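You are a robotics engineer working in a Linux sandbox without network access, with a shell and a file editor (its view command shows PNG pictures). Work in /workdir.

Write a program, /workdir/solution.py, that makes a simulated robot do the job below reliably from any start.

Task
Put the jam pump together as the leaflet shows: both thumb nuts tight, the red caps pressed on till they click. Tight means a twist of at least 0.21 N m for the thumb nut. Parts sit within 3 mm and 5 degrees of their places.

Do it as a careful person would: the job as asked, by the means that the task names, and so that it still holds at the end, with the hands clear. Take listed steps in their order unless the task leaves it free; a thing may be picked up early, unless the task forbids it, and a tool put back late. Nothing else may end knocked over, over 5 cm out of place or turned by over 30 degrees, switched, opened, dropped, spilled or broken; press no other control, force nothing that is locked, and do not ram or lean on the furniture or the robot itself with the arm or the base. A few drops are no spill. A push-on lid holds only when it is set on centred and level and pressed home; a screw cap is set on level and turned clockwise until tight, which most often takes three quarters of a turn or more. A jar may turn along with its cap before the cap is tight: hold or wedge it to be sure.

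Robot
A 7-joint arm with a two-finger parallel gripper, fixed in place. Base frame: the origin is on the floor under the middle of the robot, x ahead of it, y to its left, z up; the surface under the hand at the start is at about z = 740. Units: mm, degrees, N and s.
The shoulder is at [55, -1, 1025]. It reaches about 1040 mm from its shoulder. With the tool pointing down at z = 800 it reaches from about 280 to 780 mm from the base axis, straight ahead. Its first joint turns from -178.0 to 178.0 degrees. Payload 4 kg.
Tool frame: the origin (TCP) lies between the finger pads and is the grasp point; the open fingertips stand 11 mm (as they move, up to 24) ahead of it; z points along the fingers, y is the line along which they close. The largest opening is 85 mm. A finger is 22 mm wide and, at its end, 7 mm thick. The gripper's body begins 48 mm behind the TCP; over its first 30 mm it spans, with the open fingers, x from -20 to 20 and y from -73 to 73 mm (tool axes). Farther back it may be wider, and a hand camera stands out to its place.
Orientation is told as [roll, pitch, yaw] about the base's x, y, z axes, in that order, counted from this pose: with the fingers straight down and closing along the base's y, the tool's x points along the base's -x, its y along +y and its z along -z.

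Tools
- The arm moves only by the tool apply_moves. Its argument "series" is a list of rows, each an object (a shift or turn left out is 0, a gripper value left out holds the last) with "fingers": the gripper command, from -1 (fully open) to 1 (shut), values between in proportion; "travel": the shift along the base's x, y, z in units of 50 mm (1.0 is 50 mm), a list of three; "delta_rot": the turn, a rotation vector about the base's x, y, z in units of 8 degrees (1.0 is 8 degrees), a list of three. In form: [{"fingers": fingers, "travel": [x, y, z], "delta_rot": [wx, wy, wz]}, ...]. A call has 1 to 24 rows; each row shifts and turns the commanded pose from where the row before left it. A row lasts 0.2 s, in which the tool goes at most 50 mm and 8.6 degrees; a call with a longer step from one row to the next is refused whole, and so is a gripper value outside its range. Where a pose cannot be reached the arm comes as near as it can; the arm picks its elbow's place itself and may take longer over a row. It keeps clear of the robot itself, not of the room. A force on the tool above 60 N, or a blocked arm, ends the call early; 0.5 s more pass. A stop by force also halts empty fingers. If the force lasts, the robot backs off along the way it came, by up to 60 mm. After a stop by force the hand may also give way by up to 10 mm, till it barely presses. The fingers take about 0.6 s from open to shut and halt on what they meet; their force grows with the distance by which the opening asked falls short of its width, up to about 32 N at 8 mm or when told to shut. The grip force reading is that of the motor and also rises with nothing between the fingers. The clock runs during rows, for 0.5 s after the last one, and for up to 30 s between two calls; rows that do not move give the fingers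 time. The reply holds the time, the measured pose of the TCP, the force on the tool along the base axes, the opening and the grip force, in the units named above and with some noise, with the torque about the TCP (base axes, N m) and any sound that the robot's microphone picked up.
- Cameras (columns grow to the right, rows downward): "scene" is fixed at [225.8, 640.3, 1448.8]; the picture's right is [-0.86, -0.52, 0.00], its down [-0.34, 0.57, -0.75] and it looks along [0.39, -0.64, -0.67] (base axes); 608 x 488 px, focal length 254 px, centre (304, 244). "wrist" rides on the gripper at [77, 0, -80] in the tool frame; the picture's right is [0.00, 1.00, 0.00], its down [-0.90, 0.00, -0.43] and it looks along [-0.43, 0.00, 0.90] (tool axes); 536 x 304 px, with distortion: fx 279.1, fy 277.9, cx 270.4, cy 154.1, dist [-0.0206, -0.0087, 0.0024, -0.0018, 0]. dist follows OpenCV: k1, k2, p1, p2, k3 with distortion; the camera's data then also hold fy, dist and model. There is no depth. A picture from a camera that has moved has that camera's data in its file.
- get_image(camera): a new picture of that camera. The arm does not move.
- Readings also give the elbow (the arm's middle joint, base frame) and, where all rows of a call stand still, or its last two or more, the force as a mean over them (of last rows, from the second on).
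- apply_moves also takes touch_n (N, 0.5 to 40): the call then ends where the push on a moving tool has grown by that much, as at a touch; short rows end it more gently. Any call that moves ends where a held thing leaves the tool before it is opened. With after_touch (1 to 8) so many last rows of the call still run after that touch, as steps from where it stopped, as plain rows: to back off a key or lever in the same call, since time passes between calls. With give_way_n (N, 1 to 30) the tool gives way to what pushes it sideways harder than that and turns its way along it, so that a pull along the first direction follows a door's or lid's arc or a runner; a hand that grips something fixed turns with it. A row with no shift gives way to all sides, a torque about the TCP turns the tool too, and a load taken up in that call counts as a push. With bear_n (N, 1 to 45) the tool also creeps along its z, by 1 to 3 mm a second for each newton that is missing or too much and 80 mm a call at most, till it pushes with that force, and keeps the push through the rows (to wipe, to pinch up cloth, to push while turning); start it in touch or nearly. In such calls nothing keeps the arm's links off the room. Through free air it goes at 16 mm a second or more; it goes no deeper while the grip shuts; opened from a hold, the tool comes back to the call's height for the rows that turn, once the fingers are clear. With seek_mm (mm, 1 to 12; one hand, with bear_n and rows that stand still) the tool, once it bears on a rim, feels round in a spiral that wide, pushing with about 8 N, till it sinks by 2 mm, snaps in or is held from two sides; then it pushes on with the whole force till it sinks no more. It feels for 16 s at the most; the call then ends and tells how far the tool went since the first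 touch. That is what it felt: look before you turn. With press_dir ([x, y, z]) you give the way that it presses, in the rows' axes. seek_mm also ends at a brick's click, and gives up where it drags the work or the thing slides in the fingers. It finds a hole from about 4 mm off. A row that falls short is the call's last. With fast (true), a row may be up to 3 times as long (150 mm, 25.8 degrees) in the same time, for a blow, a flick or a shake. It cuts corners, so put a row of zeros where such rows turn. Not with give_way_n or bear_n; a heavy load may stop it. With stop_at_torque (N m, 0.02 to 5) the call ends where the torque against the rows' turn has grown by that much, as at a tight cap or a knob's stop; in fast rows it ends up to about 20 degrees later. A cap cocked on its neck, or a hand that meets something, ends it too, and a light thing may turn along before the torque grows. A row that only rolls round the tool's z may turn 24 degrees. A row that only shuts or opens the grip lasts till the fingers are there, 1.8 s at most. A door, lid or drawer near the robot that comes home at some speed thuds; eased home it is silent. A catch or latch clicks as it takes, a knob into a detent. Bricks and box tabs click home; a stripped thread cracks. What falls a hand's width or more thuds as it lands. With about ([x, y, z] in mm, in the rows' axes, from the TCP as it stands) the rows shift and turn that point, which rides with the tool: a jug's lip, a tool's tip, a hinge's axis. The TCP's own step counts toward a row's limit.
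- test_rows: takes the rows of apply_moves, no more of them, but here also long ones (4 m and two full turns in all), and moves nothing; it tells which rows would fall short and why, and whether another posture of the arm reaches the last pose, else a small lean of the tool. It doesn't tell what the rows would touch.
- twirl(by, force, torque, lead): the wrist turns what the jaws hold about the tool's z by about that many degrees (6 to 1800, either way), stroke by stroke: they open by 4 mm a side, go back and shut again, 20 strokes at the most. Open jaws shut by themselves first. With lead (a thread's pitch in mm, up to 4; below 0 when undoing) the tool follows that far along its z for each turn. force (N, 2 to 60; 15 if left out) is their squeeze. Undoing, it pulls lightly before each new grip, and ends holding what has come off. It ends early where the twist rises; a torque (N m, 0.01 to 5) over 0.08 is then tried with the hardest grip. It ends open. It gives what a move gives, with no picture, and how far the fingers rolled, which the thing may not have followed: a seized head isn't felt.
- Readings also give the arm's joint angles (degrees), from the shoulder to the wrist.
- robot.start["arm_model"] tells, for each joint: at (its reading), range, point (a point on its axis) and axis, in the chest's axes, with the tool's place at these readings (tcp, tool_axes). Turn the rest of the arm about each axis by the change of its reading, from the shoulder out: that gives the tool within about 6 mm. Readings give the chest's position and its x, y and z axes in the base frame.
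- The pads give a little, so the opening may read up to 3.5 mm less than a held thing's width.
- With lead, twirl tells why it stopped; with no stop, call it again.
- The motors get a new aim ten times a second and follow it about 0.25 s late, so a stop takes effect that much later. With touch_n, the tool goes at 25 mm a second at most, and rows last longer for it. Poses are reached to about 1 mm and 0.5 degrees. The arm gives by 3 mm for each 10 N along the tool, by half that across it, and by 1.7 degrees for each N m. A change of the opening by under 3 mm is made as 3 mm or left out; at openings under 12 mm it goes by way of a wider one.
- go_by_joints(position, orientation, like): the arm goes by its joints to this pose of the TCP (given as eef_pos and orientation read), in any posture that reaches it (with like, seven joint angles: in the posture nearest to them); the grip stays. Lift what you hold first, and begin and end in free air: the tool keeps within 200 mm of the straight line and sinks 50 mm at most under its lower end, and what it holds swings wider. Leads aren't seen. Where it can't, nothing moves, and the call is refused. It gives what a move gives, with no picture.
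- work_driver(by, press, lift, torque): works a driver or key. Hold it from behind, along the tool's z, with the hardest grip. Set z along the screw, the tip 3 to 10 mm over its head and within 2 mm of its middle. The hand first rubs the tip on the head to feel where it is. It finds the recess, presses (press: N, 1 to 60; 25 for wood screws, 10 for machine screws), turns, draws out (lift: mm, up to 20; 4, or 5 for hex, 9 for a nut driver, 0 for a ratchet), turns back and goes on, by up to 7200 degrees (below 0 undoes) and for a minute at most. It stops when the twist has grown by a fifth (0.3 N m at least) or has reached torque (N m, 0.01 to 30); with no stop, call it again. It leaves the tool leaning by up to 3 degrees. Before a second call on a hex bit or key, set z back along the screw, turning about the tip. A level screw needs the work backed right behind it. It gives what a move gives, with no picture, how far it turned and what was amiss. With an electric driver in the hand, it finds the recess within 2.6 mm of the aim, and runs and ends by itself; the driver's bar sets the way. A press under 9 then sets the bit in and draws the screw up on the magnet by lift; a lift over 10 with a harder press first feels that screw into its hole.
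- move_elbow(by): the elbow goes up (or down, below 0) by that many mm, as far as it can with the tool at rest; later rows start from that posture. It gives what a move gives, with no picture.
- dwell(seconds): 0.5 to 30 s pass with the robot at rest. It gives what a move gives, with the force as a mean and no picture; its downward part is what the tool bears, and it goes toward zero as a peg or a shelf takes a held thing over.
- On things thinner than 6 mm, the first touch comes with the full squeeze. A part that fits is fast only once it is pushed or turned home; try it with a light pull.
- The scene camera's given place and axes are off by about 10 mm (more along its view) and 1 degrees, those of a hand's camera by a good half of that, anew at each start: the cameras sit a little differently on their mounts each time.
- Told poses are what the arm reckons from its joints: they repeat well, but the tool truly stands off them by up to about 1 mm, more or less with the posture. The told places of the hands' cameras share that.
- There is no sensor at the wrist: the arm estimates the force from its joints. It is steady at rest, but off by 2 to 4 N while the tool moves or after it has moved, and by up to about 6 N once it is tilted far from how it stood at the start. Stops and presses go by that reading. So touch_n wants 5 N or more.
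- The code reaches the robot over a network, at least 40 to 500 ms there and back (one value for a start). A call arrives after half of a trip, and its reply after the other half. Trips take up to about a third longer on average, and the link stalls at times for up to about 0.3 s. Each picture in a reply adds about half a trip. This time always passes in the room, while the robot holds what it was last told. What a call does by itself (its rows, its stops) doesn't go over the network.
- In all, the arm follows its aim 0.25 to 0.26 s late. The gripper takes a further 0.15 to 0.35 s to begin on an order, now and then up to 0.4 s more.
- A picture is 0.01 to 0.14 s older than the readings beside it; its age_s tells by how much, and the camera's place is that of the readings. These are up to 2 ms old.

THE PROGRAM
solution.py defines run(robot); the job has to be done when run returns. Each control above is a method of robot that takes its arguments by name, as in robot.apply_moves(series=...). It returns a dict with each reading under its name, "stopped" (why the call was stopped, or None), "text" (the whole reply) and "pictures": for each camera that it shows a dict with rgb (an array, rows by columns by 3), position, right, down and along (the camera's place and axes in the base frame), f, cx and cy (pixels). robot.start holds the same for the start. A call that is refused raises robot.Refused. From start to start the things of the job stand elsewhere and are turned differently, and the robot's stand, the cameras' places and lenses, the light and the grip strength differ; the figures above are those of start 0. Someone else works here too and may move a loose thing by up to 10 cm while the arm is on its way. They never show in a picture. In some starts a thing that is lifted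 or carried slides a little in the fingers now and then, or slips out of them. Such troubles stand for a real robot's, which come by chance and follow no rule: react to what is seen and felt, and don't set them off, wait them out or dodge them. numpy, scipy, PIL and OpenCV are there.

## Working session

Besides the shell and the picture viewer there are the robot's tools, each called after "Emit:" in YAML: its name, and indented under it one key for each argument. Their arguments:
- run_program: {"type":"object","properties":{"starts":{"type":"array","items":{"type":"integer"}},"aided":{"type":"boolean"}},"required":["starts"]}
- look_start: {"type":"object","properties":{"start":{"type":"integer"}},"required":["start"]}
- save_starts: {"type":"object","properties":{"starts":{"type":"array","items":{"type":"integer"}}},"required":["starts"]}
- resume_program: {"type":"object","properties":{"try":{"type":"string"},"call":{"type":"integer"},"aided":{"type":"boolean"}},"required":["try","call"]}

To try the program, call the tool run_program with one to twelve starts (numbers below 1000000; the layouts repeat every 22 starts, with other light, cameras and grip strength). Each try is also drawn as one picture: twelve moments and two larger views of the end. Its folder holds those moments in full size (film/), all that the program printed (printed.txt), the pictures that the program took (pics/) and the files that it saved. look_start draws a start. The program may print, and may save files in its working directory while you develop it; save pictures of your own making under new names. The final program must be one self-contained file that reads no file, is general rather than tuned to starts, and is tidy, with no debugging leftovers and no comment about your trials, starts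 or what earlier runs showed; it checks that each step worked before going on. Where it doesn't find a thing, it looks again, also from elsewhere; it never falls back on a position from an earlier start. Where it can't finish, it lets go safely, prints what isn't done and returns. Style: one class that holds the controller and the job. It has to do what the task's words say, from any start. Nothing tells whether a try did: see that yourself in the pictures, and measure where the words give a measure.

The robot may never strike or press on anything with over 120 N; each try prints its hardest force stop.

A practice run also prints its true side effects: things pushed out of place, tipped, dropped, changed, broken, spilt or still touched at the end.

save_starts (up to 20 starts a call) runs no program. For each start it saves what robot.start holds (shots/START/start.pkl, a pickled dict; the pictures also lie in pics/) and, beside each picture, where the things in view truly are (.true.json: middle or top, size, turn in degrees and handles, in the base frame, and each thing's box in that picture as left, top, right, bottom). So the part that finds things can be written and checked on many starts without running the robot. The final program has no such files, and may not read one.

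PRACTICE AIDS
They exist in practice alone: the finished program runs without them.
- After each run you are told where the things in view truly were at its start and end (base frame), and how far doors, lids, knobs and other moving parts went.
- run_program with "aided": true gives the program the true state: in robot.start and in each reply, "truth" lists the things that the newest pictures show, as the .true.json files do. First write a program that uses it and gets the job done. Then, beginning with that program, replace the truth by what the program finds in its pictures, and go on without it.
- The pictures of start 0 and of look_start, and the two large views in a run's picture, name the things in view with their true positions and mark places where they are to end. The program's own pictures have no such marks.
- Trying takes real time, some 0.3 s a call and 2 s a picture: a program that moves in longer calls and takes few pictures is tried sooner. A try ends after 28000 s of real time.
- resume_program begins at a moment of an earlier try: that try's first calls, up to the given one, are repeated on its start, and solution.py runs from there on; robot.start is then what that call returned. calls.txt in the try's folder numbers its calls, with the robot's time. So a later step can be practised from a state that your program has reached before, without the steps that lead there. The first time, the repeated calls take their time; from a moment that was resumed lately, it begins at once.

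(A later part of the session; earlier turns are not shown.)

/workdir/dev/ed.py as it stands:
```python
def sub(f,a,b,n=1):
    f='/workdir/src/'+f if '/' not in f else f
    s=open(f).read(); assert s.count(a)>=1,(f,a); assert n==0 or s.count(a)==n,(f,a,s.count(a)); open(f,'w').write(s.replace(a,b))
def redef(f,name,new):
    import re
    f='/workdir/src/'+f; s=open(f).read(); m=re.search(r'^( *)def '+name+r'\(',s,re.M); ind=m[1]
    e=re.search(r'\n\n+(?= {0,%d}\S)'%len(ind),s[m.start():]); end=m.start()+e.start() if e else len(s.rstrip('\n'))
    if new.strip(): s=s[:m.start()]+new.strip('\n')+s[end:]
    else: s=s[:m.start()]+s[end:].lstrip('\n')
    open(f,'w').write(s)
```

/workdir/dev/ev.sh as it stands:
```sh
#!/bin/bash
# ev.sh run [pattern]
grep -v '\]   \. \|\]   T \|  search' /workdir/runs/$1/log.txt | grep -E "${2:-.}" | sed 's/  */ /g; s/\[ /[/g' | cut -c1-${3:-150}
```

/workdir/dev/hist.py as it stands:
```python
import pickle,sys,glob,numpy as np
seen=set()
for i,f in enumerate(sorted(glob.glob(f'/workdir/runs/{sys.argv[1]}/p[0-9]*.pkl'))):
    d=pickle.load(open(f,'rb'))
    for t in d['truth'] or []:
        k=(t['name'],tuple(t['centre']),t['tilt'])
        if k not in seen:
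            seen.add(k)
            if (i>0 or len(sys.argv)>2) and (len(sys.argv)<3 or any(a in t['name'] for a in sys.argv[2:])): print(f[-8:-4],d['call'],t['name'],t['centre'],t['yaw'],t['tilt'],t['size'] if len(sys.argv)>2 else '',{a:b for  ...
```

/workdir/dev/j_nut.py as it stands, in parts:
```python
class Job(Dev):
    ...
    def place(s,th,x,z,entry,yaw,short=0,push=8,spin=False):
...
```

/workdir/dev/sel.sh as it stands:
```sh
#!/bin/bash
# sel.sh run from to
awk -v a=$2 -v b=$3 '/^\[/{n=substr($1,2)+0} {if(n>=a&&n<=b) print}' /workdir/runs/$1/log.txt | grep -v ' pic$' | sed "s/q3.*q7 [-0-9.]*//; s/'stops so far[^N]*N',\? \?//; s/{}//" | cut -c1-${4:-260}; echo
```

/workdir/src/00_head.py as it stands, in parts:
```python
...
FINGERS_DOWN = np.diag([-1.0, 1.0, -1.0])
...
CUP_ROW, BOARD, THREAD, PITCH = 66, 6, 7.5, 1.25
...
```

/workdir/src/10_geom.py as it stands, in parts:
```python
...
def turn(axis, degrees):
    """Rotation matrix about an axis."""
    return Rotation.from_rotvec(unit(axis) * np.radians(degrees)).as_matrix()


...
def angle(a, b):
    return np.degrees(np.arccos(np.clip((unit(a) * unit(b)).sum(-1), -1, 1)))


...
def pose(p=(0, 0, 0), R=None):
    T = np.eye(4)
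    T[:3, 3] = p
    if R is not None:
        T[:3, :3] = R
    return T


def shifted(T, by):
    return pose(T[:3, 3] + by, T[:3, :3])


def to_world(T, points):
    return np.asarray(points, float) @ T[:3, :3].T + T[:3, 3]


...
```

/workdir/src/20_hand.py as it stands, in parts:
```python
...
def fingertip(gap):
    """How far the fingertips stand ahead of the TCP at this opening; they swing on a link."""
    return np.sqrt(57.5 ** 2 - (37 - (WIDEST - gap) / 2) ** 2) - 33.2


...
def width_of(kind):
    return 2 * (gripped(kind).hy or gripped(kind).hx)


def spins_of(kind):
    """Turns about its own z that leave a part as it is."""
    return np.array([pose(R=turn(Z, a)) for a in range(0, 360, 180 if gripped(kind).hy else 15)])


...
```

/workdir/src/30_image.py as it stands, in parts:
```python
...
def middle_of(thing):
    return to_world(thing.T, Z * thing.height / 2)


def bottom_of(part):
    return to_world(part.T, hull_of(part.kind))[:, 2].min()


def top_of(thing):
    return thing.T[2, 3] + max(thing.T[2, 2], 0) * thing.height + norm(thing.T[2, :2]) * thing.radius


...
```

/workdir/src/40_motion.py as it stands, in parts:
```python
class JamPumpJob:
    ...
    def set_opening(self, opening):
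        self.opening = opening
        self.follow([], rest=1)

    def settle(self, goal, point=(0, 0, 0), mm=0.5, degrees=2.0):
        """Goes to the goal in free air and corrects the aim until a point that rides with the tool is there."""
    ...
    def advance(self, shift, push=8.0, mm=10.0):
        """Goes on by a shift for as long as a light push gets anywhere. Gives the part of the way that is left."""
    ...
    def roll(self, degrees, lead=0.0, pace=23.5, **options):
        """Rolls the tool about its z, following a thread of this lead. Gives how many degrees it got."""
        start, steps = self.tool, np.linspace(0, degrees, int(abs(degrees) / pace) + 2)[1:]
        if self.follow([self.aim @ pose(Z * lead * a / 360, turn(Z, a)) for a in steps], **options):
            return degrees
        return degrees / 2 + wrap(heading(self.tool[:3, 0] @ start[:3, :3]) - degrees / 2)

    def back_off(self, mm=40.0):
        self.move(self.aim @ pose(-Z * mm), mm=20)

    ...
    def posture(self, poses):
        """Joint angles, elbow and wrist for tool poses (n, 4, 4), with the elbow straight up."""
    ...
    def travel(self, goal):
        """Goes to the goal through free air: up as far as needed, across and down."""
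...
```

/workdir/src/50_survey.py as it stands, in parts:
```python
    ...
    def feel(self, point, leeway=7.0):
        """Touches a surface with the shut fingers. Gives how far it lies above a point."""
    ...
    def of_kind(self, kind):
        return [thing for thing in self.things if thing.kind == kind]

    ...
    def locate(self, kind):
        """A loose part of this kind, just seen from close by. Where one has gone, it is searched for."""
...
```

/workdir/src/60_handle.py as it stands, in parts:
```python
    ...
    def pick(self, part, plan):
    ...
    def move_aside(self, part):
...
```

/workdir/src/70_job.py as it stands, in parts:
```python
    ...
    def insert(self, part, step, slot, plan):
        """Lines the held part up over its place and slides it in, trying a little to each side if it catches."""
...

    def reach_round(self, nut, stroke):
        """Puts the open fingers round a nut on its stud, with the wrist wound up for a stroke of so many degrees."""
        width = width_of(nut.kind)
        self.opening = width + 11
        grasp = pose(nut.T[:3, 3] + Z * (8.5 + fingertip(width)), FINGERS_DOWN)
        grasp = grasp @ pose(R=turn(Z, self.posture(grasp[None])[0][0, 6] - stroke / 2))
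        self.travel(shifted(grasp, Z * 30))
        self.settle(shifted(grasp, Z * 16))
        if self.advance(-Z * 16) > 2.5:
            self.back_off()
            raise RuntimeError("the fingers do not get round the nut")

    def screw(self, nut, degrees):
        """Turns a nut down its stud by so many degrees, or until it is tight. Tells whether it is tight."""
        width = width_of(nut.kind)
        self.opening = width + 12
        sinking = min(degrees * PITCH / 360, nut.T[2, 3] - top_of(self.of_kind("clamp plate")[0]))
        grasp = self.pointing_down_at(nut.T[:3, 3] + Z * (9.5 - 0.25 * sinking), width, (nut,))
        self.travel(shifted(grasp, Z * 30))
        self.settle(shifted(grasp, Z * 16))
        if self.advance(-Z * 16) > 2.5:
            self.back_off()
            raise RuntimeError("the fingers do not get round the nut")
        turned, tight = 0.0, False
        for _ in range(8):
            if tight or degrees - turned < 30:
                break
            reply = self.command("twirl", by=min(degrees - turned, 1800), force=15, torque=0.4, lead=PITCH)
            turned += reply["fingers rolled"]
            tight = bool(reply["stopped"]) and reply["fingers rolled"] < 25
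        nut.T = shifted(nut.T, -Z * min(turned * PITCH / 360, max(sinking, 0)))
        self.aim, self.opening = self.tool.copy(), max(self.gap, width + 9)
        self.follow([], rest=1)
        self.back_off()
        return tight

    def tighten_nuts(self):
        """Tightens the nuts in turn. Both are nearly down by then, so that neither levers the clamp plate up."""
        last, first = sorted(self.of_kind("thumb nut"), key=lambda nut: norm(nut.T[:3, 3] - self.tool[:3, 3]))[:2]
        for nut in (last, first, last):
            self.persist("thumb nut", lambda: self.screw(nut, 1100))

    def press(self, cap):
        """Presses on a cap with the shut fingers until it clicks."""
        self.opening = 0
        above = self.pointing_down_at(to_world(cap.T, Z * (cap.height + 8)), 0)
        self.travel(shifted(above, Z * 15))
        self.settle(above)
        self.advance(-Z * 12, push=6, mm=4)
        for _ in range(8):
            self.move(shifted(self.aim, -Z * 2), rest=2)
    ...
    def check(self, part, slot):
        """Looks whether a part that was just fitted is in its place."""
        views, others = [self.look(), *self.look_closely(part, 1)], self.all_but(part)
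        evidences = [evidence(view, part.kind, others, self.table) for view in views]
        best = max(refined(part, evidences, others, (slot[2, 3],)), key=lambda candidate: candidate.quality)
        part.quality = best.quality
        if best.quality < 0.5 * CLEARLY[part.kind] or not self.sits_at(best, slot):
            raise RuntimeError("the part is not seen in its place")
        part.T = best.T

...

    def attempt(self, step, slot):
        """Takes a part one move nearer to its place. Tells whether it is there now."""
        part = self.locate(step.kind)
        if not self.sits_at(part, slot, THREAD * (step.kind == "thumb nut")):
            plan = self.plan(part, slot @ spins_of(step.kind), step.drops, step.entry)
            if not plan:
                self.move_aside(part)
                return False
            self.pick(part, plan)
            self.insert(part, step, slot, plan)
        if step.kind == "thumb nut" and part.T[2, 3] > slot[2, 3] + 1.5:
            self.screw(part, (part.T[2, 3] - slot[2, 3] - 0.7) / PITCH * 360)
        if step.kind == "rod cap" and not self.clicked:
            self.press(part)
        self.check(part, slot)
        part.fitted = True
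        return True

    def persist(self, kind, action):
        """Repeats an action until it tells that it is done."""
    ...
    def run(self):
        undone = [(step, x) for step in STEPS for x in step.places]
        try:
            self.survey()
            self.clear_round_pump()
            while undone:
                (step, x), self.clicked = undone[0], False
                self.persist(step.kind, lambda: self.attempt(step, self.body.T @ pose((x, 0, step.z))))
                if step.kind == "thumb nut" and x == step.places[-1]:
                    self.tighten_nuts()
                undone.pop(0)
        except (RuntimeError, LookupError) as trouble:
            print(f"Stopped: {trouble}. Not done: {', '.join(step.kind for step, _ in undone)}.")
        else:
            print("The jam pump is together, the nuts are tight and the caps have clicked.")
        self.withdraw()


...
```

Emit:
run_program:
  starts: [18,27,2,10]
  aided: true

```text
start 18: the program ran to its end; ended at 387 s after 224 calls; force stops 0; side effects: none; picture: runs/015_start18/film.png
truly, at the start (base frame, mm): seat plate middle [626.0, 0.0, 759.0], turned -90.0 degrees; clamp plate middle [714.0, 0.0, 759.0], turned -90.0 degrees; yoke bar middle [686.0, -204.0, 752.0], turned 137.0 degrees; check valve middle [526.0, 398.0, 754.0], turned -119.0 degrees; cylinder middle [589.0, 171.0, 764.0], turned -17.0 degrees; piston middle [631.0, 310.0, 802.0], turned -90.0 degrees; check valve middle [578.0, 374.0, 754.0], turned -107.0 degrees; cylinder middle [387.0, 268.0, 775.0], turned 141.0 degrees; piston middle [631.0, 250.0, 802.0], turned -90.0 degrees; check valve middle [714.0, 315.0, 754.0], turned -13.0 degrees; cylinder middle [426.0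, 123.0, 757.0], turned 86.0 degrees; piston middle [633.0, 191.0, 802.0], turned -87.0 degrees; rod cap middle [375.0, -51.0, 748.0], turned 43.0 degrees; thumb nut middle [493.0, -201.0, 753.0], turned 31.0 degrees; thumb nut middle [703.0, -352.0, 750.0], turned -137.0 degrees; peg board middle [565.0, 250.0, 752.0], turned -90.0 degrees
truly, at the end (base frame, mm): seat plate middle [626.0, 0.0, 759.0], turned -90.0 degrees; clamp plate middle [714.0, 0.0, 759.0], turned -90.0 degrees; yoke bar middle [686.0, -204.0, 752.0], turned 137.0 degrees; check valve middle [526.0, 398.0, 754.0], turned -119.0 degrees; cylinder middle [589.0, 171.0, 764.0], turned -17.0 degrees; piston middle [631.0, 310.0, 802.0], turned -90.0 degrees; check valve middle [578.0, 374.0, 754.0], turned -107.0 degrees; cylinder middle [387.0, 268.0, 775.0], turned 141.0 degrees; piston middle [631.0, 250.0, 802.0], turned -90.0 degrees; check valve middle [714.0, 315.0, 754.0], turned -13.0 degrees; cylinder middle [426.0, 123.0, 757.0], turned 86.0 degrees; piston middle [633.0, 191.0, 802.0], turned -87.0 degrees; rod cap middle [463.0, -314.0, 748.0], turned 158.0 degrees; rod cap middle [375.0, -51.0, 748.0], turned 43.0 degrees; rod cap middle [616.0, -391.0, 748.0], turned -175.0 degrees; thumb nut middle [525.0, -98.0, 876.0], turned -22.0 degrees
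real 474 cpu 46 pics 44 {'go_by_joints': 4, 'apply_moves': 331, 'get_image': 45, 'dwell': 27} 11:21:14

start 27: the program ran to its end; ended at 343 s after 210 calls; force stops 0; side effects: none; picture: runs/015_start27/film.png
truly, at the start (base frame, mm): seat plate middle [668.0, -76.0, 759.0], turned -90.0 degrees; clamp plate middle [756.0, -75.0, 759.0], turned -90.0 degrees; yoke bar middle [486.0, -448.0, 749.0], turned -133.0 degrees; check valve middle [449.0, 86.0, 754.0], turned 161.0 degrees; cylinder middle [411.0, -41.0, 775.0], turned -68.0 degrees; piston middle [681.0, 210.0, 802.0], turned -90.0 degrees; check valve middle [767.0, 87.0, 754.0], turned 123.0 degrees; cylinder middle [403.0, 266.0, 775.0], turned 94.0 degrees; piston middle [681.0, 150.0, 802.0], turned -90.0 degrees; check valve middle [753.0, 245.0, 754.0], turned 116.0 degrees; cylinder middle [481.0, -15.0, 775.0], turned 176.0 degrees; piston middle [681.0, 90.0, 802.0], turned -90.0 degrees; rod cap middle [628.0, -459.0, 748.0], turned 63.0 degrees; rod cap middle [740.0, -275.0, 748.0], turned 111.0 degrees; rod cap middle [473.0, -92.0, 748.0], turned -65.0 degrees; thumb nut middle [417.0, -191.0, 750.0], turned -10.0 degrees
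truly, at the end (base frame, mm): seat plate middle [668.0, -76.0, 759.0], turned -90.0 degrees; clamp plate middle [756.0, -75.0, 759.0], turned -90.0 degrees; yoke bar middle [486.0, -448.0, 749.0], turned -133.0 degrees; check valve middle [449.0, 86.0, 754.0], turned 161.0 degrees; cylinder middle [411.0, -41.0, 775.0], turned -68.0 degrees; piston middle [681.0, 210.0, 802.0], turned -90.0 degrees; cylinder middle [403.0, 266.0, 775.0], turned 94.0 degrees; piston middle [681.0, 150.0, 802.0], turned -90.0 degrees; cylinder middle [481.0, -15.0, 775.0], turned 176.0 degrees; rod cap middle [628.0, -459.0, 748.0], turned 63.0 degrees; rod cap middle [740.0, -275.0, 748.0], turned 111.0 degrees; rod cap middle [473.0, -92.0, 748.0], turned -65.0 degrees; thumb nut middle [417.0, -191.0, 750.0], turned -10.0 degrees; thumb nut middle [575.0, -198.0, 876.0], turned -19.0 degrees; parts board middle [594.0, -331.0, 743.0], turned -95.0 degrees; plate rest middle [712.0, -76.0, 747.0], turned -90.0 degrees
real 437 cpu 26 pics 38 {'go_by_joints': 4, 'apply_moves': 318, 'get_image': 40, 'dwell': 29} 11:21:14

start 2: the program ran to its end; ended at 395 s after 227 calls; force stops 0; side effects: none; picture: runs/015_start2/film.png
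truly, at the start (base frame, mm): seat plate middle [680.0, 20.0, 759.0], turned -95.0 degrees; clamp plate middle [767.0, 12.0, 759.0], turned -95.0 degrees; yoke bar middle [552.0, -338.0, 751.0], turned -102.0 degrees; check valve middle [520.0, 32.0, 754.0], turned -83.0 degrees; cylinder middle [531.0, 376.0, 775.0], turned 38.0 degrees; piston middle [682.0, 307.0, 802.0], turned -89.0 degrees; check valve middle [420.0, 319.0, 754.0], turned 35.0 degrees; cylinder middle [413.0, 243.0, 775.0], turned 96.0 degrees; piston middle [683.0, 247.0, 802.0], turned -89.0 degrees; check valve middle [765.0, 184.0, 754.0], turned 67.0 degrees; cylinder middle [390.0, 138.0, 775.0], turned -18.0 degrees; piston middle [684.0, 187.0, 802.0], turned -89.0 degrees; rod cap middle [658.0, -144.0, 748.0], turned 68.0 degrees; thumb nut middle [766.0, -167.0, 750.0], turned -19.0 degrees; thumb nut middle [444.0, -229.0, 750.0], turned 177.0 degrees
truly, at the end (base frame, mm): seat plate middle [680.0, 20.0, 759.0], turned -95.0 degrees; clamp plate middle [767.0, 12.0, 759.0], turned -95.0 degrees; yoke bar middle [552.0, -338.0, 751.0], turned -102.0 degrees; check valve middle [520.0, 32.0, 754.0], turned -83.0 degrees; cylinder middle [531.0, 376.0, 775.0], turned 38.0 degrees; piston middle [682.0, 307.0, 802.0], turned -89.0 degrees; check valve middle [420.0, 319.0, 754.0], turned 35.0 degrees; cylinder middle [413.0, 243.0, 775.0], turned 96.0 degrees; piston middle [683.0, 247.0, 802.0], turned -89.0 degrees; check valve middle [765.0, 184.0, 754.0], turned 67.0 degrees; cylinder middle [390.0, 138.0, 775.0], turned -18.0 degrees; piston middle [684.0, 187.0, 802.0], turned -89.0 degrees; rod cap middle [642.0, -325.0, 754.0], turned -15.0 degrees; rod cap middle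 [658.0, -144.0, 748.0], turned 68.0 degrees; thumb nut middle [575.0, -98.0, 876.0], turned -4.0 degrees; thumb nut middle [444.0, -229.0, 750.0], turned 177.0 degrees
thumb nut: the part is no longer where it was
real 469 cpu 28 pics 46 {'go_by_joints': 5, 'apply_moves': 336, 'get_image': 50, 'dwell': 32} 11:21:13

start 10: the program ran to its end; ended at 94 s after 45 calls; force stops 0; side effects: none; picture: runs/015_start10/film.png
truly, at the start (base frame, mm): seat plate middle [398.0, -565.0, 759.0], turned -139.0 degrees; clamp plate middle [455.0, -631.0, 759.0], turned -139.0 degrees; yoke bar middle [-10.0, -717.0, 746.0], turned -108.0 degrees; check valve middle [712.0, -444.0, 754.0], turned -127.0 degrees; cylinder middle [398.0, -185.0, 775.0], turned 127.0 degrees; piston middle [630.0, -333.0, 802.0], turned -135.0 degrees; check valve middle [469.0, -94.0, 754.0], turned -19.0 degrees; cylinder middle [430.0, -382.0, 781.0], turned 131.0 degrees; piston middle [588.0, -376.0, 802.0], turned -135.0 degrees; check valve middle [559.0, -482.0, 754.0], turned -50.0 degrees; cylinder middle [361.0, -333.0, 775.0], turned -59.0 degrees; piston middle [545.0, -418.0, 802.0], turned -135.0 degrees; rod cap middle [273.0, -402.0, 748.0], turned 124.0 degrees; rod cap middle [318.0, -830.0, 748.0], turned -170.0 degrees; rod cap middle [237.0, -422.0, 748.0], turned 174.0 degrees; thumb nut middle [141.0, -590.0, 756.0], turned 82.0 degrees
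truly, at the end (base frame, mm): seat plate middle [398.0, -565.0, 759.0], turned -139.0 degrees; clamp plate middle [455.0, -631.0, 759.0], turned -139.0 degrees; yoke bar middle [-10.0, -717.0, 746.0], turned -108.0 degrees; check valve middle [712.0, -444.0, 754.0], turned -127.0 degrees; cylinder middle [398.0, -185.0, 775.0], turned 127.0 degrees; piston middle [630.0, -333.0, 802.0], turned -135.0 degrees; check valve middle [469.0, -94.0, 754.0], turned -19.0 degrees; cylinder middle [430.0, -382.0, 781.0], turned 131.0 degrees; piston middle [588.0, -376.0, 802.0], turned -135.0 degrees; check valve middle [559.0, -482.0, 754.0], turned -50.0 degrees; cylinder middle [361.0, -333.0, 775.0], turned -59.0 degrees; piston middle [545.0, -418.0, 802.0], turned -135.0 degrees; rod cap middle [318.0, -830.0, 748.0], turned -170.0 degrees; thumb nut middle [53.0, -462.0, 750.0], turned -31.0 degrees; thumb nut middle [271.0, -712.0, 756.0], turned -57.0 degrees; parts board middle [190.0, -663.0, 743.0], turned -140.0 degrees
thumb nut: the part slipped out of the fingers
  way_in = [plan.grasp @ pose(-Z * back) for back in (40, 18, 0)]
              ^^^^^^^^^^
AttributeError: 'NoneType' object has no attribute 'grasp'

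real 137 cpu 27 pics 18 {'go_by_joints': 4, 'apply_moves': 67, 'get_image': 22} 11:21:14
```

```bash
cd /workdir && for s in 18 27 2 10; do dev/ev.sh 015_start$s "SURVEY|FEEL|\] N|TROU" | sed 's/^\[[0-9]* \([0-9]*s\) p[0-9]*\]/\1/; s/\.0,/,/g; s/[][(),]//g' | cut -c1-84 > /tmp/n$s; done; paste -d'|' /tmp/n18 /tmp/n27; paste -d'|' /tmp/n2 /tmp/n10
```

```text
44s FEEL -0.1|44s FEEL -0.18
105s SURVEY table 739.563668512589 mount -3.82 1.48 6.09|44s SURVEY table 740.0636903601159 mount -2.1 -0.54 -8.75
144s FEEL 7.7|92s FEEL 7.4
144s N 883 -22 0|92s N 
163s N 280 21.8 883 58 0|114s N 280 41.5 
174s N 280 21.9 882 134 0|126s N 280 41.0 
186s N 280 21.6 881 -139 0|138s N 280 41.4 
198s N 280 21.2 880 -56 0|152s N 280 42.3 
211s N 280 21.7 879 24 0|165s N 280 42.1 
217s FEEL 2.6|172s FEEL 2.8
231s N 0.15 6 68 0.02 0.03 878 -44 0|187s N 0.15 6 120 0.06 0.03 
241s N 0.2 6 120 0.07 0.05 878 -164 0|197s N 0.2 6 88 0.05 0.08 
249s N 0.2 12 120 -0.01 0.02 878 76 0|206s N 0.2 12 120 0.07 0.18 
256s N 0.2 23 120 0.11 0.12 877 -43 0|214s N 0.2 23 120 -0.04 -0.06 
264s N 0.25 12 120 0.09 0.05 877 -164 0|223s N 0.25 12 120 0.15 0.07 
271s N 0.25 23 120 -0.02 -0.09 876 76 0|230s N 0.25 23 120 -0.01 -0.06 
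281s N 0.3 12 98 -0.23 0.0 876 -16 0|240s N 0.3 12 79 -0.14 0.16 
289s N 0.3 12 77 0.06 0.07 876 -22 0|245s N 0.3 12 10 -0.25 -0.01 
294s N 0.3 12 22 -0.05 0.03 876 -22 0|250s N 0.3 12 5 -0.05 0.1 
300s N 0.2 6 1 -0.03 -0.07 876 -22 0|256s N 0.2 6 1 -0.29 -0.01 
304s N 0.2 6 1 -0.02 0.0 876 -22 0|261s N 0.2 6 2 -0.13 0.06 
308s N 0.25 6 1 0.13 0.16 876 -22 0|266s N 0.25 6 10 -0.17 0.1 
315s N 0.25 6 29 0.21 0.16 876 -22 0|271s N 0.25 6 3 -0.13 0.07 
321s N 0.3 6 29 -0.05 0.03 876 -22 0|276s N 0.3 6 12 -0.14 0.08 
325s N 0.3 6 1 -0.09 -0.07 876 -22 0|281s N 0.3 6 4 -0.22 0.03 
330s N 0.35 6 3 0.03 0.07 876 -22 0|286s N 0.35 6 8 -0.23 0.07 
337s N 0.4 6 50 0.1 0.02 876 -22 0|292s N 0.4 6 18 -0.11 -0.01 
344s N 0.5 6 50 0.13 -0.03 876 -22 0|298s N 0.5 6 19 -0.13 0.02 
362s N static 0.06 0.05 0.07 0.06 '|' 0.11 0.12 0.13 0.08 0.09 '|' 0.01 0.01 0.01 0.|317s N static -0.06 -0.06 -0.07 -0.04 '|' 0.15 0.15 0.15 0.16 0.16 '|' -0.06 -0.06 -
380s N static 0.06 0.05 0.05 0.05 '|' 0.15 0.12 0.12 0.12 0.12 '|' 0.02 0.02 0.02 0.|336s N static -0.06 -0.07 -0.08 -0.08 '|' 0.08 0.05 0 0.01 -0.01 '|' -0.02 -0.04 -0.
387s FEEL 0.1|343s FEEL -0.2
48s FEEL 1.09|43s FEEL 0.04
48s SURVEY table 739.363367155558 mount 3.65 -3.25 -2.43|43s SURVEY table 739.8636287149752 mount -4.55 -1.96 7.21
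126s FEEL 7.5|
126s N 883 -5 0|
144s N 280 33.0 883 75 0|
155s N 151 33.2 882 -74 0|
169s N 280 32.5 881 9 0|
184s N 280 32.6 880 89 0|
196s N 280 32.3 879 166 0|
204s FEEL 3.3|
220s N 0.15 6 120 0.2 0.12 879 46 0|
226s N 0.2 6 17 0.08 0.08 879 28 0|
235s N 0.2 12 120 0.1 0.15 878 -91 0|
243s N 0.2 23 120 0.23 0.15 878 153 0|
252s N 0.25 12 120 0.11 0.03 877 33 0|
260s N 0.25 23 120 -0.01 0.1 877 -86 0|
278s N 0.3 12 273 0.02 0.1 876 -2 0|
284s N 0.3 12 3 0.02 0.03 876 -4 0|
289s N 0.3 12 3 0.1 0.12 876 -4 0|
297s N 0.2 6 10 0.14 0.18 876 -4 0|
302s N 0.2 6 10 -0.08 0.15 876 -4 0|
308s N 0.25 6 6 -0.19 0.02 876 -1 0|
314s N 0.25 6 12 0.08 0.12 876 -4 0|
320s N 0.3 6 14 0.18 0.19 876 -4 0|
326s N 0.3 6 11 0.1 0.21 876 -4 0|
332s N 0.35 6 15 0.06 0.06 876 -4 0|
340s N 0.4 6 44 0.15 0.15 876 -4 0|
346s N 0.5 6 13 0.1 0.15 876 -4 0|
367s N static 0.04 0.04 0.04 0.04 '|' 0.23 0.22 0.22 0.21 0.21 '|' 0.18 0.18 0.18 0.|
387s N static 0.12 0.1 0.1 0.1 '|' 0.64 0.62 0.64 0.59 0.63 '|' 0.03 0.02 0.03 0.02|
394s FEEL 0.2|
```

```bash
cd /workdir && grep -aoh "'heard': '[^']*'" runs/01[2-5]*/log.txt | sort | uniq -c; python3 - <<'E'
exec(open('dev/ed.py').read())
redef('70_job.py','reach_round','')
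redef('70_job.py','screw','''
    def screw(self, nut, degrees):
        """Turns a nut down its stud by so many degrees. Tells whether it got tight before that, which
        three strokes in a row have to show, since the arm's estimate of the twist is rough.
        """
        width, stroke = width_of(nut.kind), degrees / np.ceil(degrees / 280)
        grasp = pose(nut.T[:3, 3] + Z * (8 + fingertip(width)), FINGERS_DOWN)
        grasp = grasp @ pose(R=turn(Z, self.posture(grasp[None])[0][0, 6] - stroke / 2))
        self.opening = width + 11
        self.travel(shifted(grasp, Z * 30))
        self.settle(shifted(grasp, Z * 16))
        if self.advance(-Z * 16) > 2.5:
            self.back_off()
            raise RuntimeError("the fingers do not get round the nut")
        rolled = refusals = 0
        while degrees > 5 and refusals < 3 or 0 < refusals < 3:
            self.roll(-rolled)
            self.set_opening(0)
            twist = float(np.clip(0.012 * self.reply["gripper_force"], TIGHT + 0.05, 2 * TIGHT))
            rolled = self.roll(60 if refusals else min(stroke, degrees), PITCH, 8 if refusals else 20, stop_at_torque=twist)
            refusals = refusals + 1 if self.reply["stopped"] else 0
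            degrees -= rolled
            nut.T = shifted(nut.T, -Z * rolled * PITCH / 360)
            self.set_opening(width + 11)
        self.back_off()
        return refusals == 3

    def run_down(self, nut, slot):
        """Turns a nut until it is felt to stand just over the clamp plate."""
        for _ in range(4):
            height = self.feel(to_world(slot, Z * nut.height), THREAD + 4)
            nut.T[2, 3] = slot[2, 3] + height
            if -3 < height < 1.4:
                return
            if height > 0:
                self.screw(nut, (min(height, THREAD) - 0.8) / PITCH * 360)
        raise RuntimeError("the nut does not run down its stud")
''')
redef('70_job.py','tighten_nuts','''
    def tighten_nuts(self):
        """Tightens the nuts in turn, since one alone would lever the clamp plate up. Tells whether both are tight."""
        nuts = sorted(self.of_kind("thumb nut"), key=lambda nut: norm(nut.T[:3, 3] - self.tool[:3, 3]))
        tight = []
        while len(tight) < 8 and tight[-3:] != [True] * 3:
            nut = nuts[len(tight) % 2]
            nut.T[2, 3] = top_of(self.of_kind("clamp plate")[0]) + 0.5
            tight.append(self.screw(nut, 270 if tight else 150))
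        return all(tight[-3:])
''')
redef('70_job.py','sits_at','''
    def sits_at(self, part, slot):
        """Whether a part, as last seen, is in its place; a nut may be anywhere on its thread."""
        tilt = angle(part.T[:3, 2], Z)
        tilt = min(tilt, 180 - tilt) if len(part.shape) == 1 else tilt
        miss = middle_of(part) - to_world(slot, Z * part.height / 2)
        miss[2] -= np.clip(miss[2], 0, THREAD * (part.kind == "thumb nut"))
        return norm(miss) < 3 and tilt < 1.5 + 220 / part.span
''')
sub('70_job.py','others, (slot[2, 3],)), key','others, (bottom_of(part),)), key')
redef('70_job.py','attempt','''
    def attempt(self, step, slot):
        """Takes a part one move nearer to its place. Tells whether it is there now."""
        part = self.locate(step.kind)
        if not self.sits_at(part, slot):
            plan = self.plan(part, slot @ spins_of(step.kind), step.drops, step.entry)
            if not plan:
                self.move_aside(part)
                return False
            self.pick(part, plan)
            self.insert(part, step, slot, plan)
        self.check(part, slot)
        if step.kind == "thumb nut":
            self.run_down(part, slot)
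        if step.kind == "rod cap" and not self.clicked:
            self.press(part)
        part.fitted = True
        return True
''')
sub('70_job.py','                    self.tighten_nuts()','                    self.persist(step.kind, self.tighten_nuts)')
E
awk '/ATTEMPT rod cap/{f=1} f' runs/014_start0/log.txt | grep -v ' pic$\|search' | sed "s/q3.*q7 [-0-9.]*//; s/'stops so far[^N]*N',\? \?//; s/{}//; s/ T \[[^]]*\]//; s/  */ /g" | cut -c1-190 | sed -n '14,34p'; grep -a "snap" runs/014_*/log.txt | sed "s/q3.*//; s/ T \[[^]]*\]//; s/  */ /g" | cut -c1-150
```

```text
      8 'heard': 'snap'
      3 'heard': 'thud'
[396 1099s p111] . apply 10 [436.0, -372.5, 955.4] [-0.1, -10.1, 14.9] F [ 0.2 -0.5 -1.4] gap 18.8 31.6 
[397 1099s p112] GRIP 3 d [-0.9 0.03 0.56] rot [-0. 0.07 -0. ] q [0.12] ERR [ 2.1 0.11 -2.44] tilt 1 yaw -50.0
[398 1101s p112] . apply 1 [435.0, -373.1, 945.5] [0.0, -10.0, 14.9] F [ 0.7 -0.8 -1.5] gap 18.8 31.6 
[399 1102s p112] . apply 2 {'touch_n': 8.0} [435.1, -373.6, 940.3] [-0.1, -10.0, 14.9] F [ 0.5 0.1 -0.9] gap 18.8 31.6 {'stopped in row 2': "TOUCH"}
[400 1103s p112] . apply 1 {'touch_n': 8.0} [434.7, -373.9, 940.3] [-0.2, -10.1, 14.9] F [ 0.7 -0.6 -0.2] gap 18.8 31.9 {'stopped in row 1': "TOUCH"}
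[400 1103s p112] LEFT 5.8 of 11.0
[401 1104s p112] . apply 1 [434.8, -373.0, 946.1] [-0.2, -10.2, 14.9] F [ 0.4 0.1 -3.6] gap 18.8 31.5 
[402 1105s p112] . apply 2 [434.7, -372.9, 955.9] [-0.2, -10.2, 14.9] F [ 0.8 -1.2 -3.1] gap 18.8 31.9 
[403 1105s p113] GRIP 3 d [ 0.44 0.02 -0.22] rot [-0. 2.07 -0. ] q [0.16] ERR [ 1.68 0.65 -1.8 ] tilt 1 yaw -50.0
[404 1106s p113] . apply 1 [433.0, -373.3, 945.1] [-0.2, -12.1, 14.9] F [ 0.5 -2.1 -1.9] gap 18.8 32.2 
[405 1107s p113] . apply 1 [433.0, -373.3, 945.0] [-0.2, -12.1, 14.9] F [ 0.9 -2.3 -1.9] gap 18.8 31.6 
[406 1108s p113] . apply 1 [434.5, -373.6, 946.1] [-0.1, -12.0, 15.4] F [ 1.3 -0.4 -1.6] gap 18.8 31.8 
[407 1109s p113] . apply 1 [434.7, -373.6, 945.0] [-0.2, -12.1, 14.9] F [ 0.7 -0.2 -1.5] gap 18.8 31.8 
[408 1110s p113] . apply 2 {'touch_n': 8.0} [434.5, -373.5, 939.6] [-0.4, -12.4, 15.1] F [ 0.1 -0.1 5.8] gap 18.8 31.8 
[408 1110s p113] LEFT 5.6 of 11.0
[409 1111s p113] . apply 1 [433.8, -372.8, 945.2] [-0.2, -12.0, 14.9] F [ 0.8 -0.9 -1.9] gap 18.8 32.2 
[410 1112s p113] . apply 2 [433.8, -372.8, 955.2] [-0.2, -12.0, 15.0] F [ 0.3 0.1 -1.6] gap 18.8 31.6 
[411 1112s p114] GRIP 3 d [ 0.04 -0.02 0.13] rot [0. 0.06 0. ] q [0.15] ERR [ 2.51 0.91 -1.41] tilt 3 yaw -50.0
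[412 1114s p114] . apply 1 [436.0, -372.8, 944.9] [-0.2, -12.1, 14.9] F [-1. -0.6 -1.3] gap 18.8 32.1 
[413 1114s p114] . apply 1 [436.0, -372.5, 945.2] [-0.2, -12.1, 14.9] F [-0.7 -0.6 -0.8] gap 18.8 31.6 
[414 1115s p114] . apply 2 {'touch_n': 8.0} [435.8, -372.2, 934.7] [-0.1, -12.0, 14.9] F [ 0.1 -0.9 -1.9] gap 18.8 32.1 
runs/014_start0/log.txt:[422 1125s p114] . apply 3 {'touch_n': 6} [443.0, -371.8, 944.2] [0.0, -0.2, 40.3] F [ 0.9 -1.2 0.3] gap 0.0 22.1 
runs/014_start0/log.txt:[471 1195s p126] . apply 3 [406.6, -406.8, 942.8] [0.0, 0.7, 129.6] F [-0.05 1.05 12.84] gap 0.0 22.5 
runs/014_start0/log.txt:[503 1246s p133] . apply 3 [372.0, -443.2, 942.7] [-0.1, 0.6, 120.1] F [ 0.86 1.29 12.86] gap 0.0 22.3 
runs/014_start10/log.txt:[462 1497s p129] . apply 3 [373.1, -443.4, 942.7] [-0.5, 0.3, 99.9] F [-0.78 1.32 13.92] gap 0.0 21.4 
runs/014_start10/log.txt:[504 1596s p140] . apply 3 [337.5, -477.9, 942.8] [0.2, 0.0, 169.9] F [-3.23 4.59 17.99] gap 0.0 22.5 
runs/014_start2/log.txt:[788 1826s p250] . apply 3 [574.9, 50.7, 942.3] [-0.3, 0.0, 70.1] F [-2.19 -0.03 15.39] gap 0.0 23.3 
runs/014_start2/log.txt:[834 1903s p263] . apply 3 [574.5, 1.5, 942.3] [-0.2, 0.1, 179.9] F [-4.44 1.12 14.75] gap 0.0 22.8 
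runs/014_start2/log.txt:[886 1970s p274] . apply 3 {'touch_n': 6} [573.3, -49.3, 943.8] [0.0, 0.1, 130.1] F [-0.3 -1.3 2.9] gap 0.0 23.4 
```

```bash
cd /workdir && for a in "014_start0 420 424" "014_start0 467 472" "014_start2 884 888"; do dev/sel.sh $a | sed "s/ T \[[^]]*\]//; s/  */ /g; s/\[[-0-9., ]*\] F/F/; s/gap [0-9. ]*//"; done; python3 dev/hist.py 014_start0 "rod cap" | cut -c1-60 | tail -14;  python3 dev/hist.py 014_start2 "rod cap" | cut -c1-60 | grep " 91"; grep -a thud runs/01[2-5]*/log.txt | cut -c1-50
```

```text
[420 1122s p114] . apply 1 [441.0, -370.8, 951.2] F [ 0.6 0.5 -1.9] 
[421 1123s p114] . apply 1 [442.5, -371.0, 949.9] F [ 0.9 0.1 -1.3] 
[422 1125s p114] . apply 3 {'touch_n': 6} [443.0, -371.8, 944.2] F [ 0.9 -1.2 0.3] {'heard': 'snap', 'stopped in row 3': "TOUCH"}
[423 1126s p114] . apply 2 {'touch_n': 6} [442.5, -371.5, 944.2] F [ 1.7 -0.1 0.4] {'stopped in row 2': "TOUCH"}
[423 1126s p114] LEFT 6.3 of 12.0
[424 1127s p114] . apply 3 [442.5, -371.2, 944.2] F [ 1.97 -0.41 2.7 ] 

[467 1190s p126] . apply 3 [406.3, -406.3, 944.2] F [0.3 0.29 2.44] 
[468 1192s p126] . apply 3 [406.6, -406.6, 944.0] F [0.09 0.4 5.77] 
[469 1193s p126] . apply 3 [406.6, -406.7, 943.9] F [-0.25 0.23 8.71] 
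[470 1194s p126] . apply 3 [406.8, -407.1, 943.7] F [-0.21 0.36 11.16] 
[471 1195s p126] . apply 3 [406.6, -406.8, 942.8] F [-0.05 1.05 12.84] {'heard': 'snap'}
[472 1197s p126] . apply 3 [405.8, -405.2, 984.1] F [-0.4 -0.2 -1.7] 

[884 1967s p274] . apply 1 [573.0, -49.1, 949.0] F [-1.1 -0.7 0.4] 
[885 1968s p274] . apply 1 [572.8, -49.3, 950.3] F [-1.5 -0.5 0.1] 
[886 1970s p274] . apply 3 {'touch_n': 6} [573.3, -49.3, 943.8] F [-0.3 -1.3 2.9] {'heard': 'snap', 'stopped in row 3': "TOUCH"}
[887 1971s p274] . apply 2 {'touch_n': 6} [573.3, -49.3, 943.8] F [-0.6 -0.5 1.2] {'stopped in row 2': "TOUCH"}
[887 1971s p274] LEFT 5.5 of 12.0
[888 1973s p274] . apply 3 [573.2, -49.4, 943.7] F [-0.64 -0.02 3.11] 

p110 394 rod cap [343.0, -360.0, 749.0] -65.0 0 [19.0, 19.0,
p111 397 rod cap [440.0, -371.0, 935.0] -50.0 1 [19.0, 19.0,
p112 403 rod cap [439.0, -372.0, 935.0] -50.0 1 [19.0, 19.0,
p113 411 rod cap [438.0, -372.0, 934.0] -50.0 3 [19.0, 19.0,
p114 426 rod cap [441.0, -372.0, 912.0] -53.0 0 [19.0, 19.0,
p117 432 rod cap [458.0, -227.0, 748.0] -4.0 0 [19.0, 19.0, 
p124 449 rod cap [458.0, -227.0, 749.0] -4.0 0 [19.0, 19.0, 
p125 452 rod cap [407.0, -406.0, 933.0] -19.0 0 [19.0, 19.0,
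p126 473 rod cap [407.0, -407.0, 911.0] -20.0 0 [19.0, 19.0,
p126 473 rod cap [442.0, -372.0, 912.0] -53.0 0 [19.0, 19.0,
p131 486 rod cap [299.0, -479.0, 755.0] 64.0 1 [19.0, 19.0, 
p132 489 rod cap [372.0, -443.0, 934.0] 94.0 1 [19.0, 19.0, 
p133 505 rod cap [408.0, -407.0, 911.0] -19.0 0 [19.0, 19.0,
p133 505 rod cap [371.0, -442.0, 911.0] 95.0 0 [19.0, 19.0, 
p250 790 rod cap [575.0, 51.0, 911.0] 81.0 0 [19.0, 19.0, 17
p263 836 rod cap [576.0, 51.0, 911.0] 82.0 0 [19.0, 19.0, 17
p263 836 rod cap [575.0, 1.0, 911.0] -58.0 0 [19.0, 19.0, 17
p274 890 rod cap [575.0, -49.0, 912.0] -5.0 0 [19.0, 19.0, 1
p274 890 rod cap [576.0, 1.0, 911.0] -57.0 0 [19.0, 19.0, 17
runs/013_start3/log.txt:[318 905s p95]   . apply 1
runs/014_start10/log.txt:[125 232s p41]   . apply 
runs/015_start10/log.txt:[35 78s p13]   . apply 10
```

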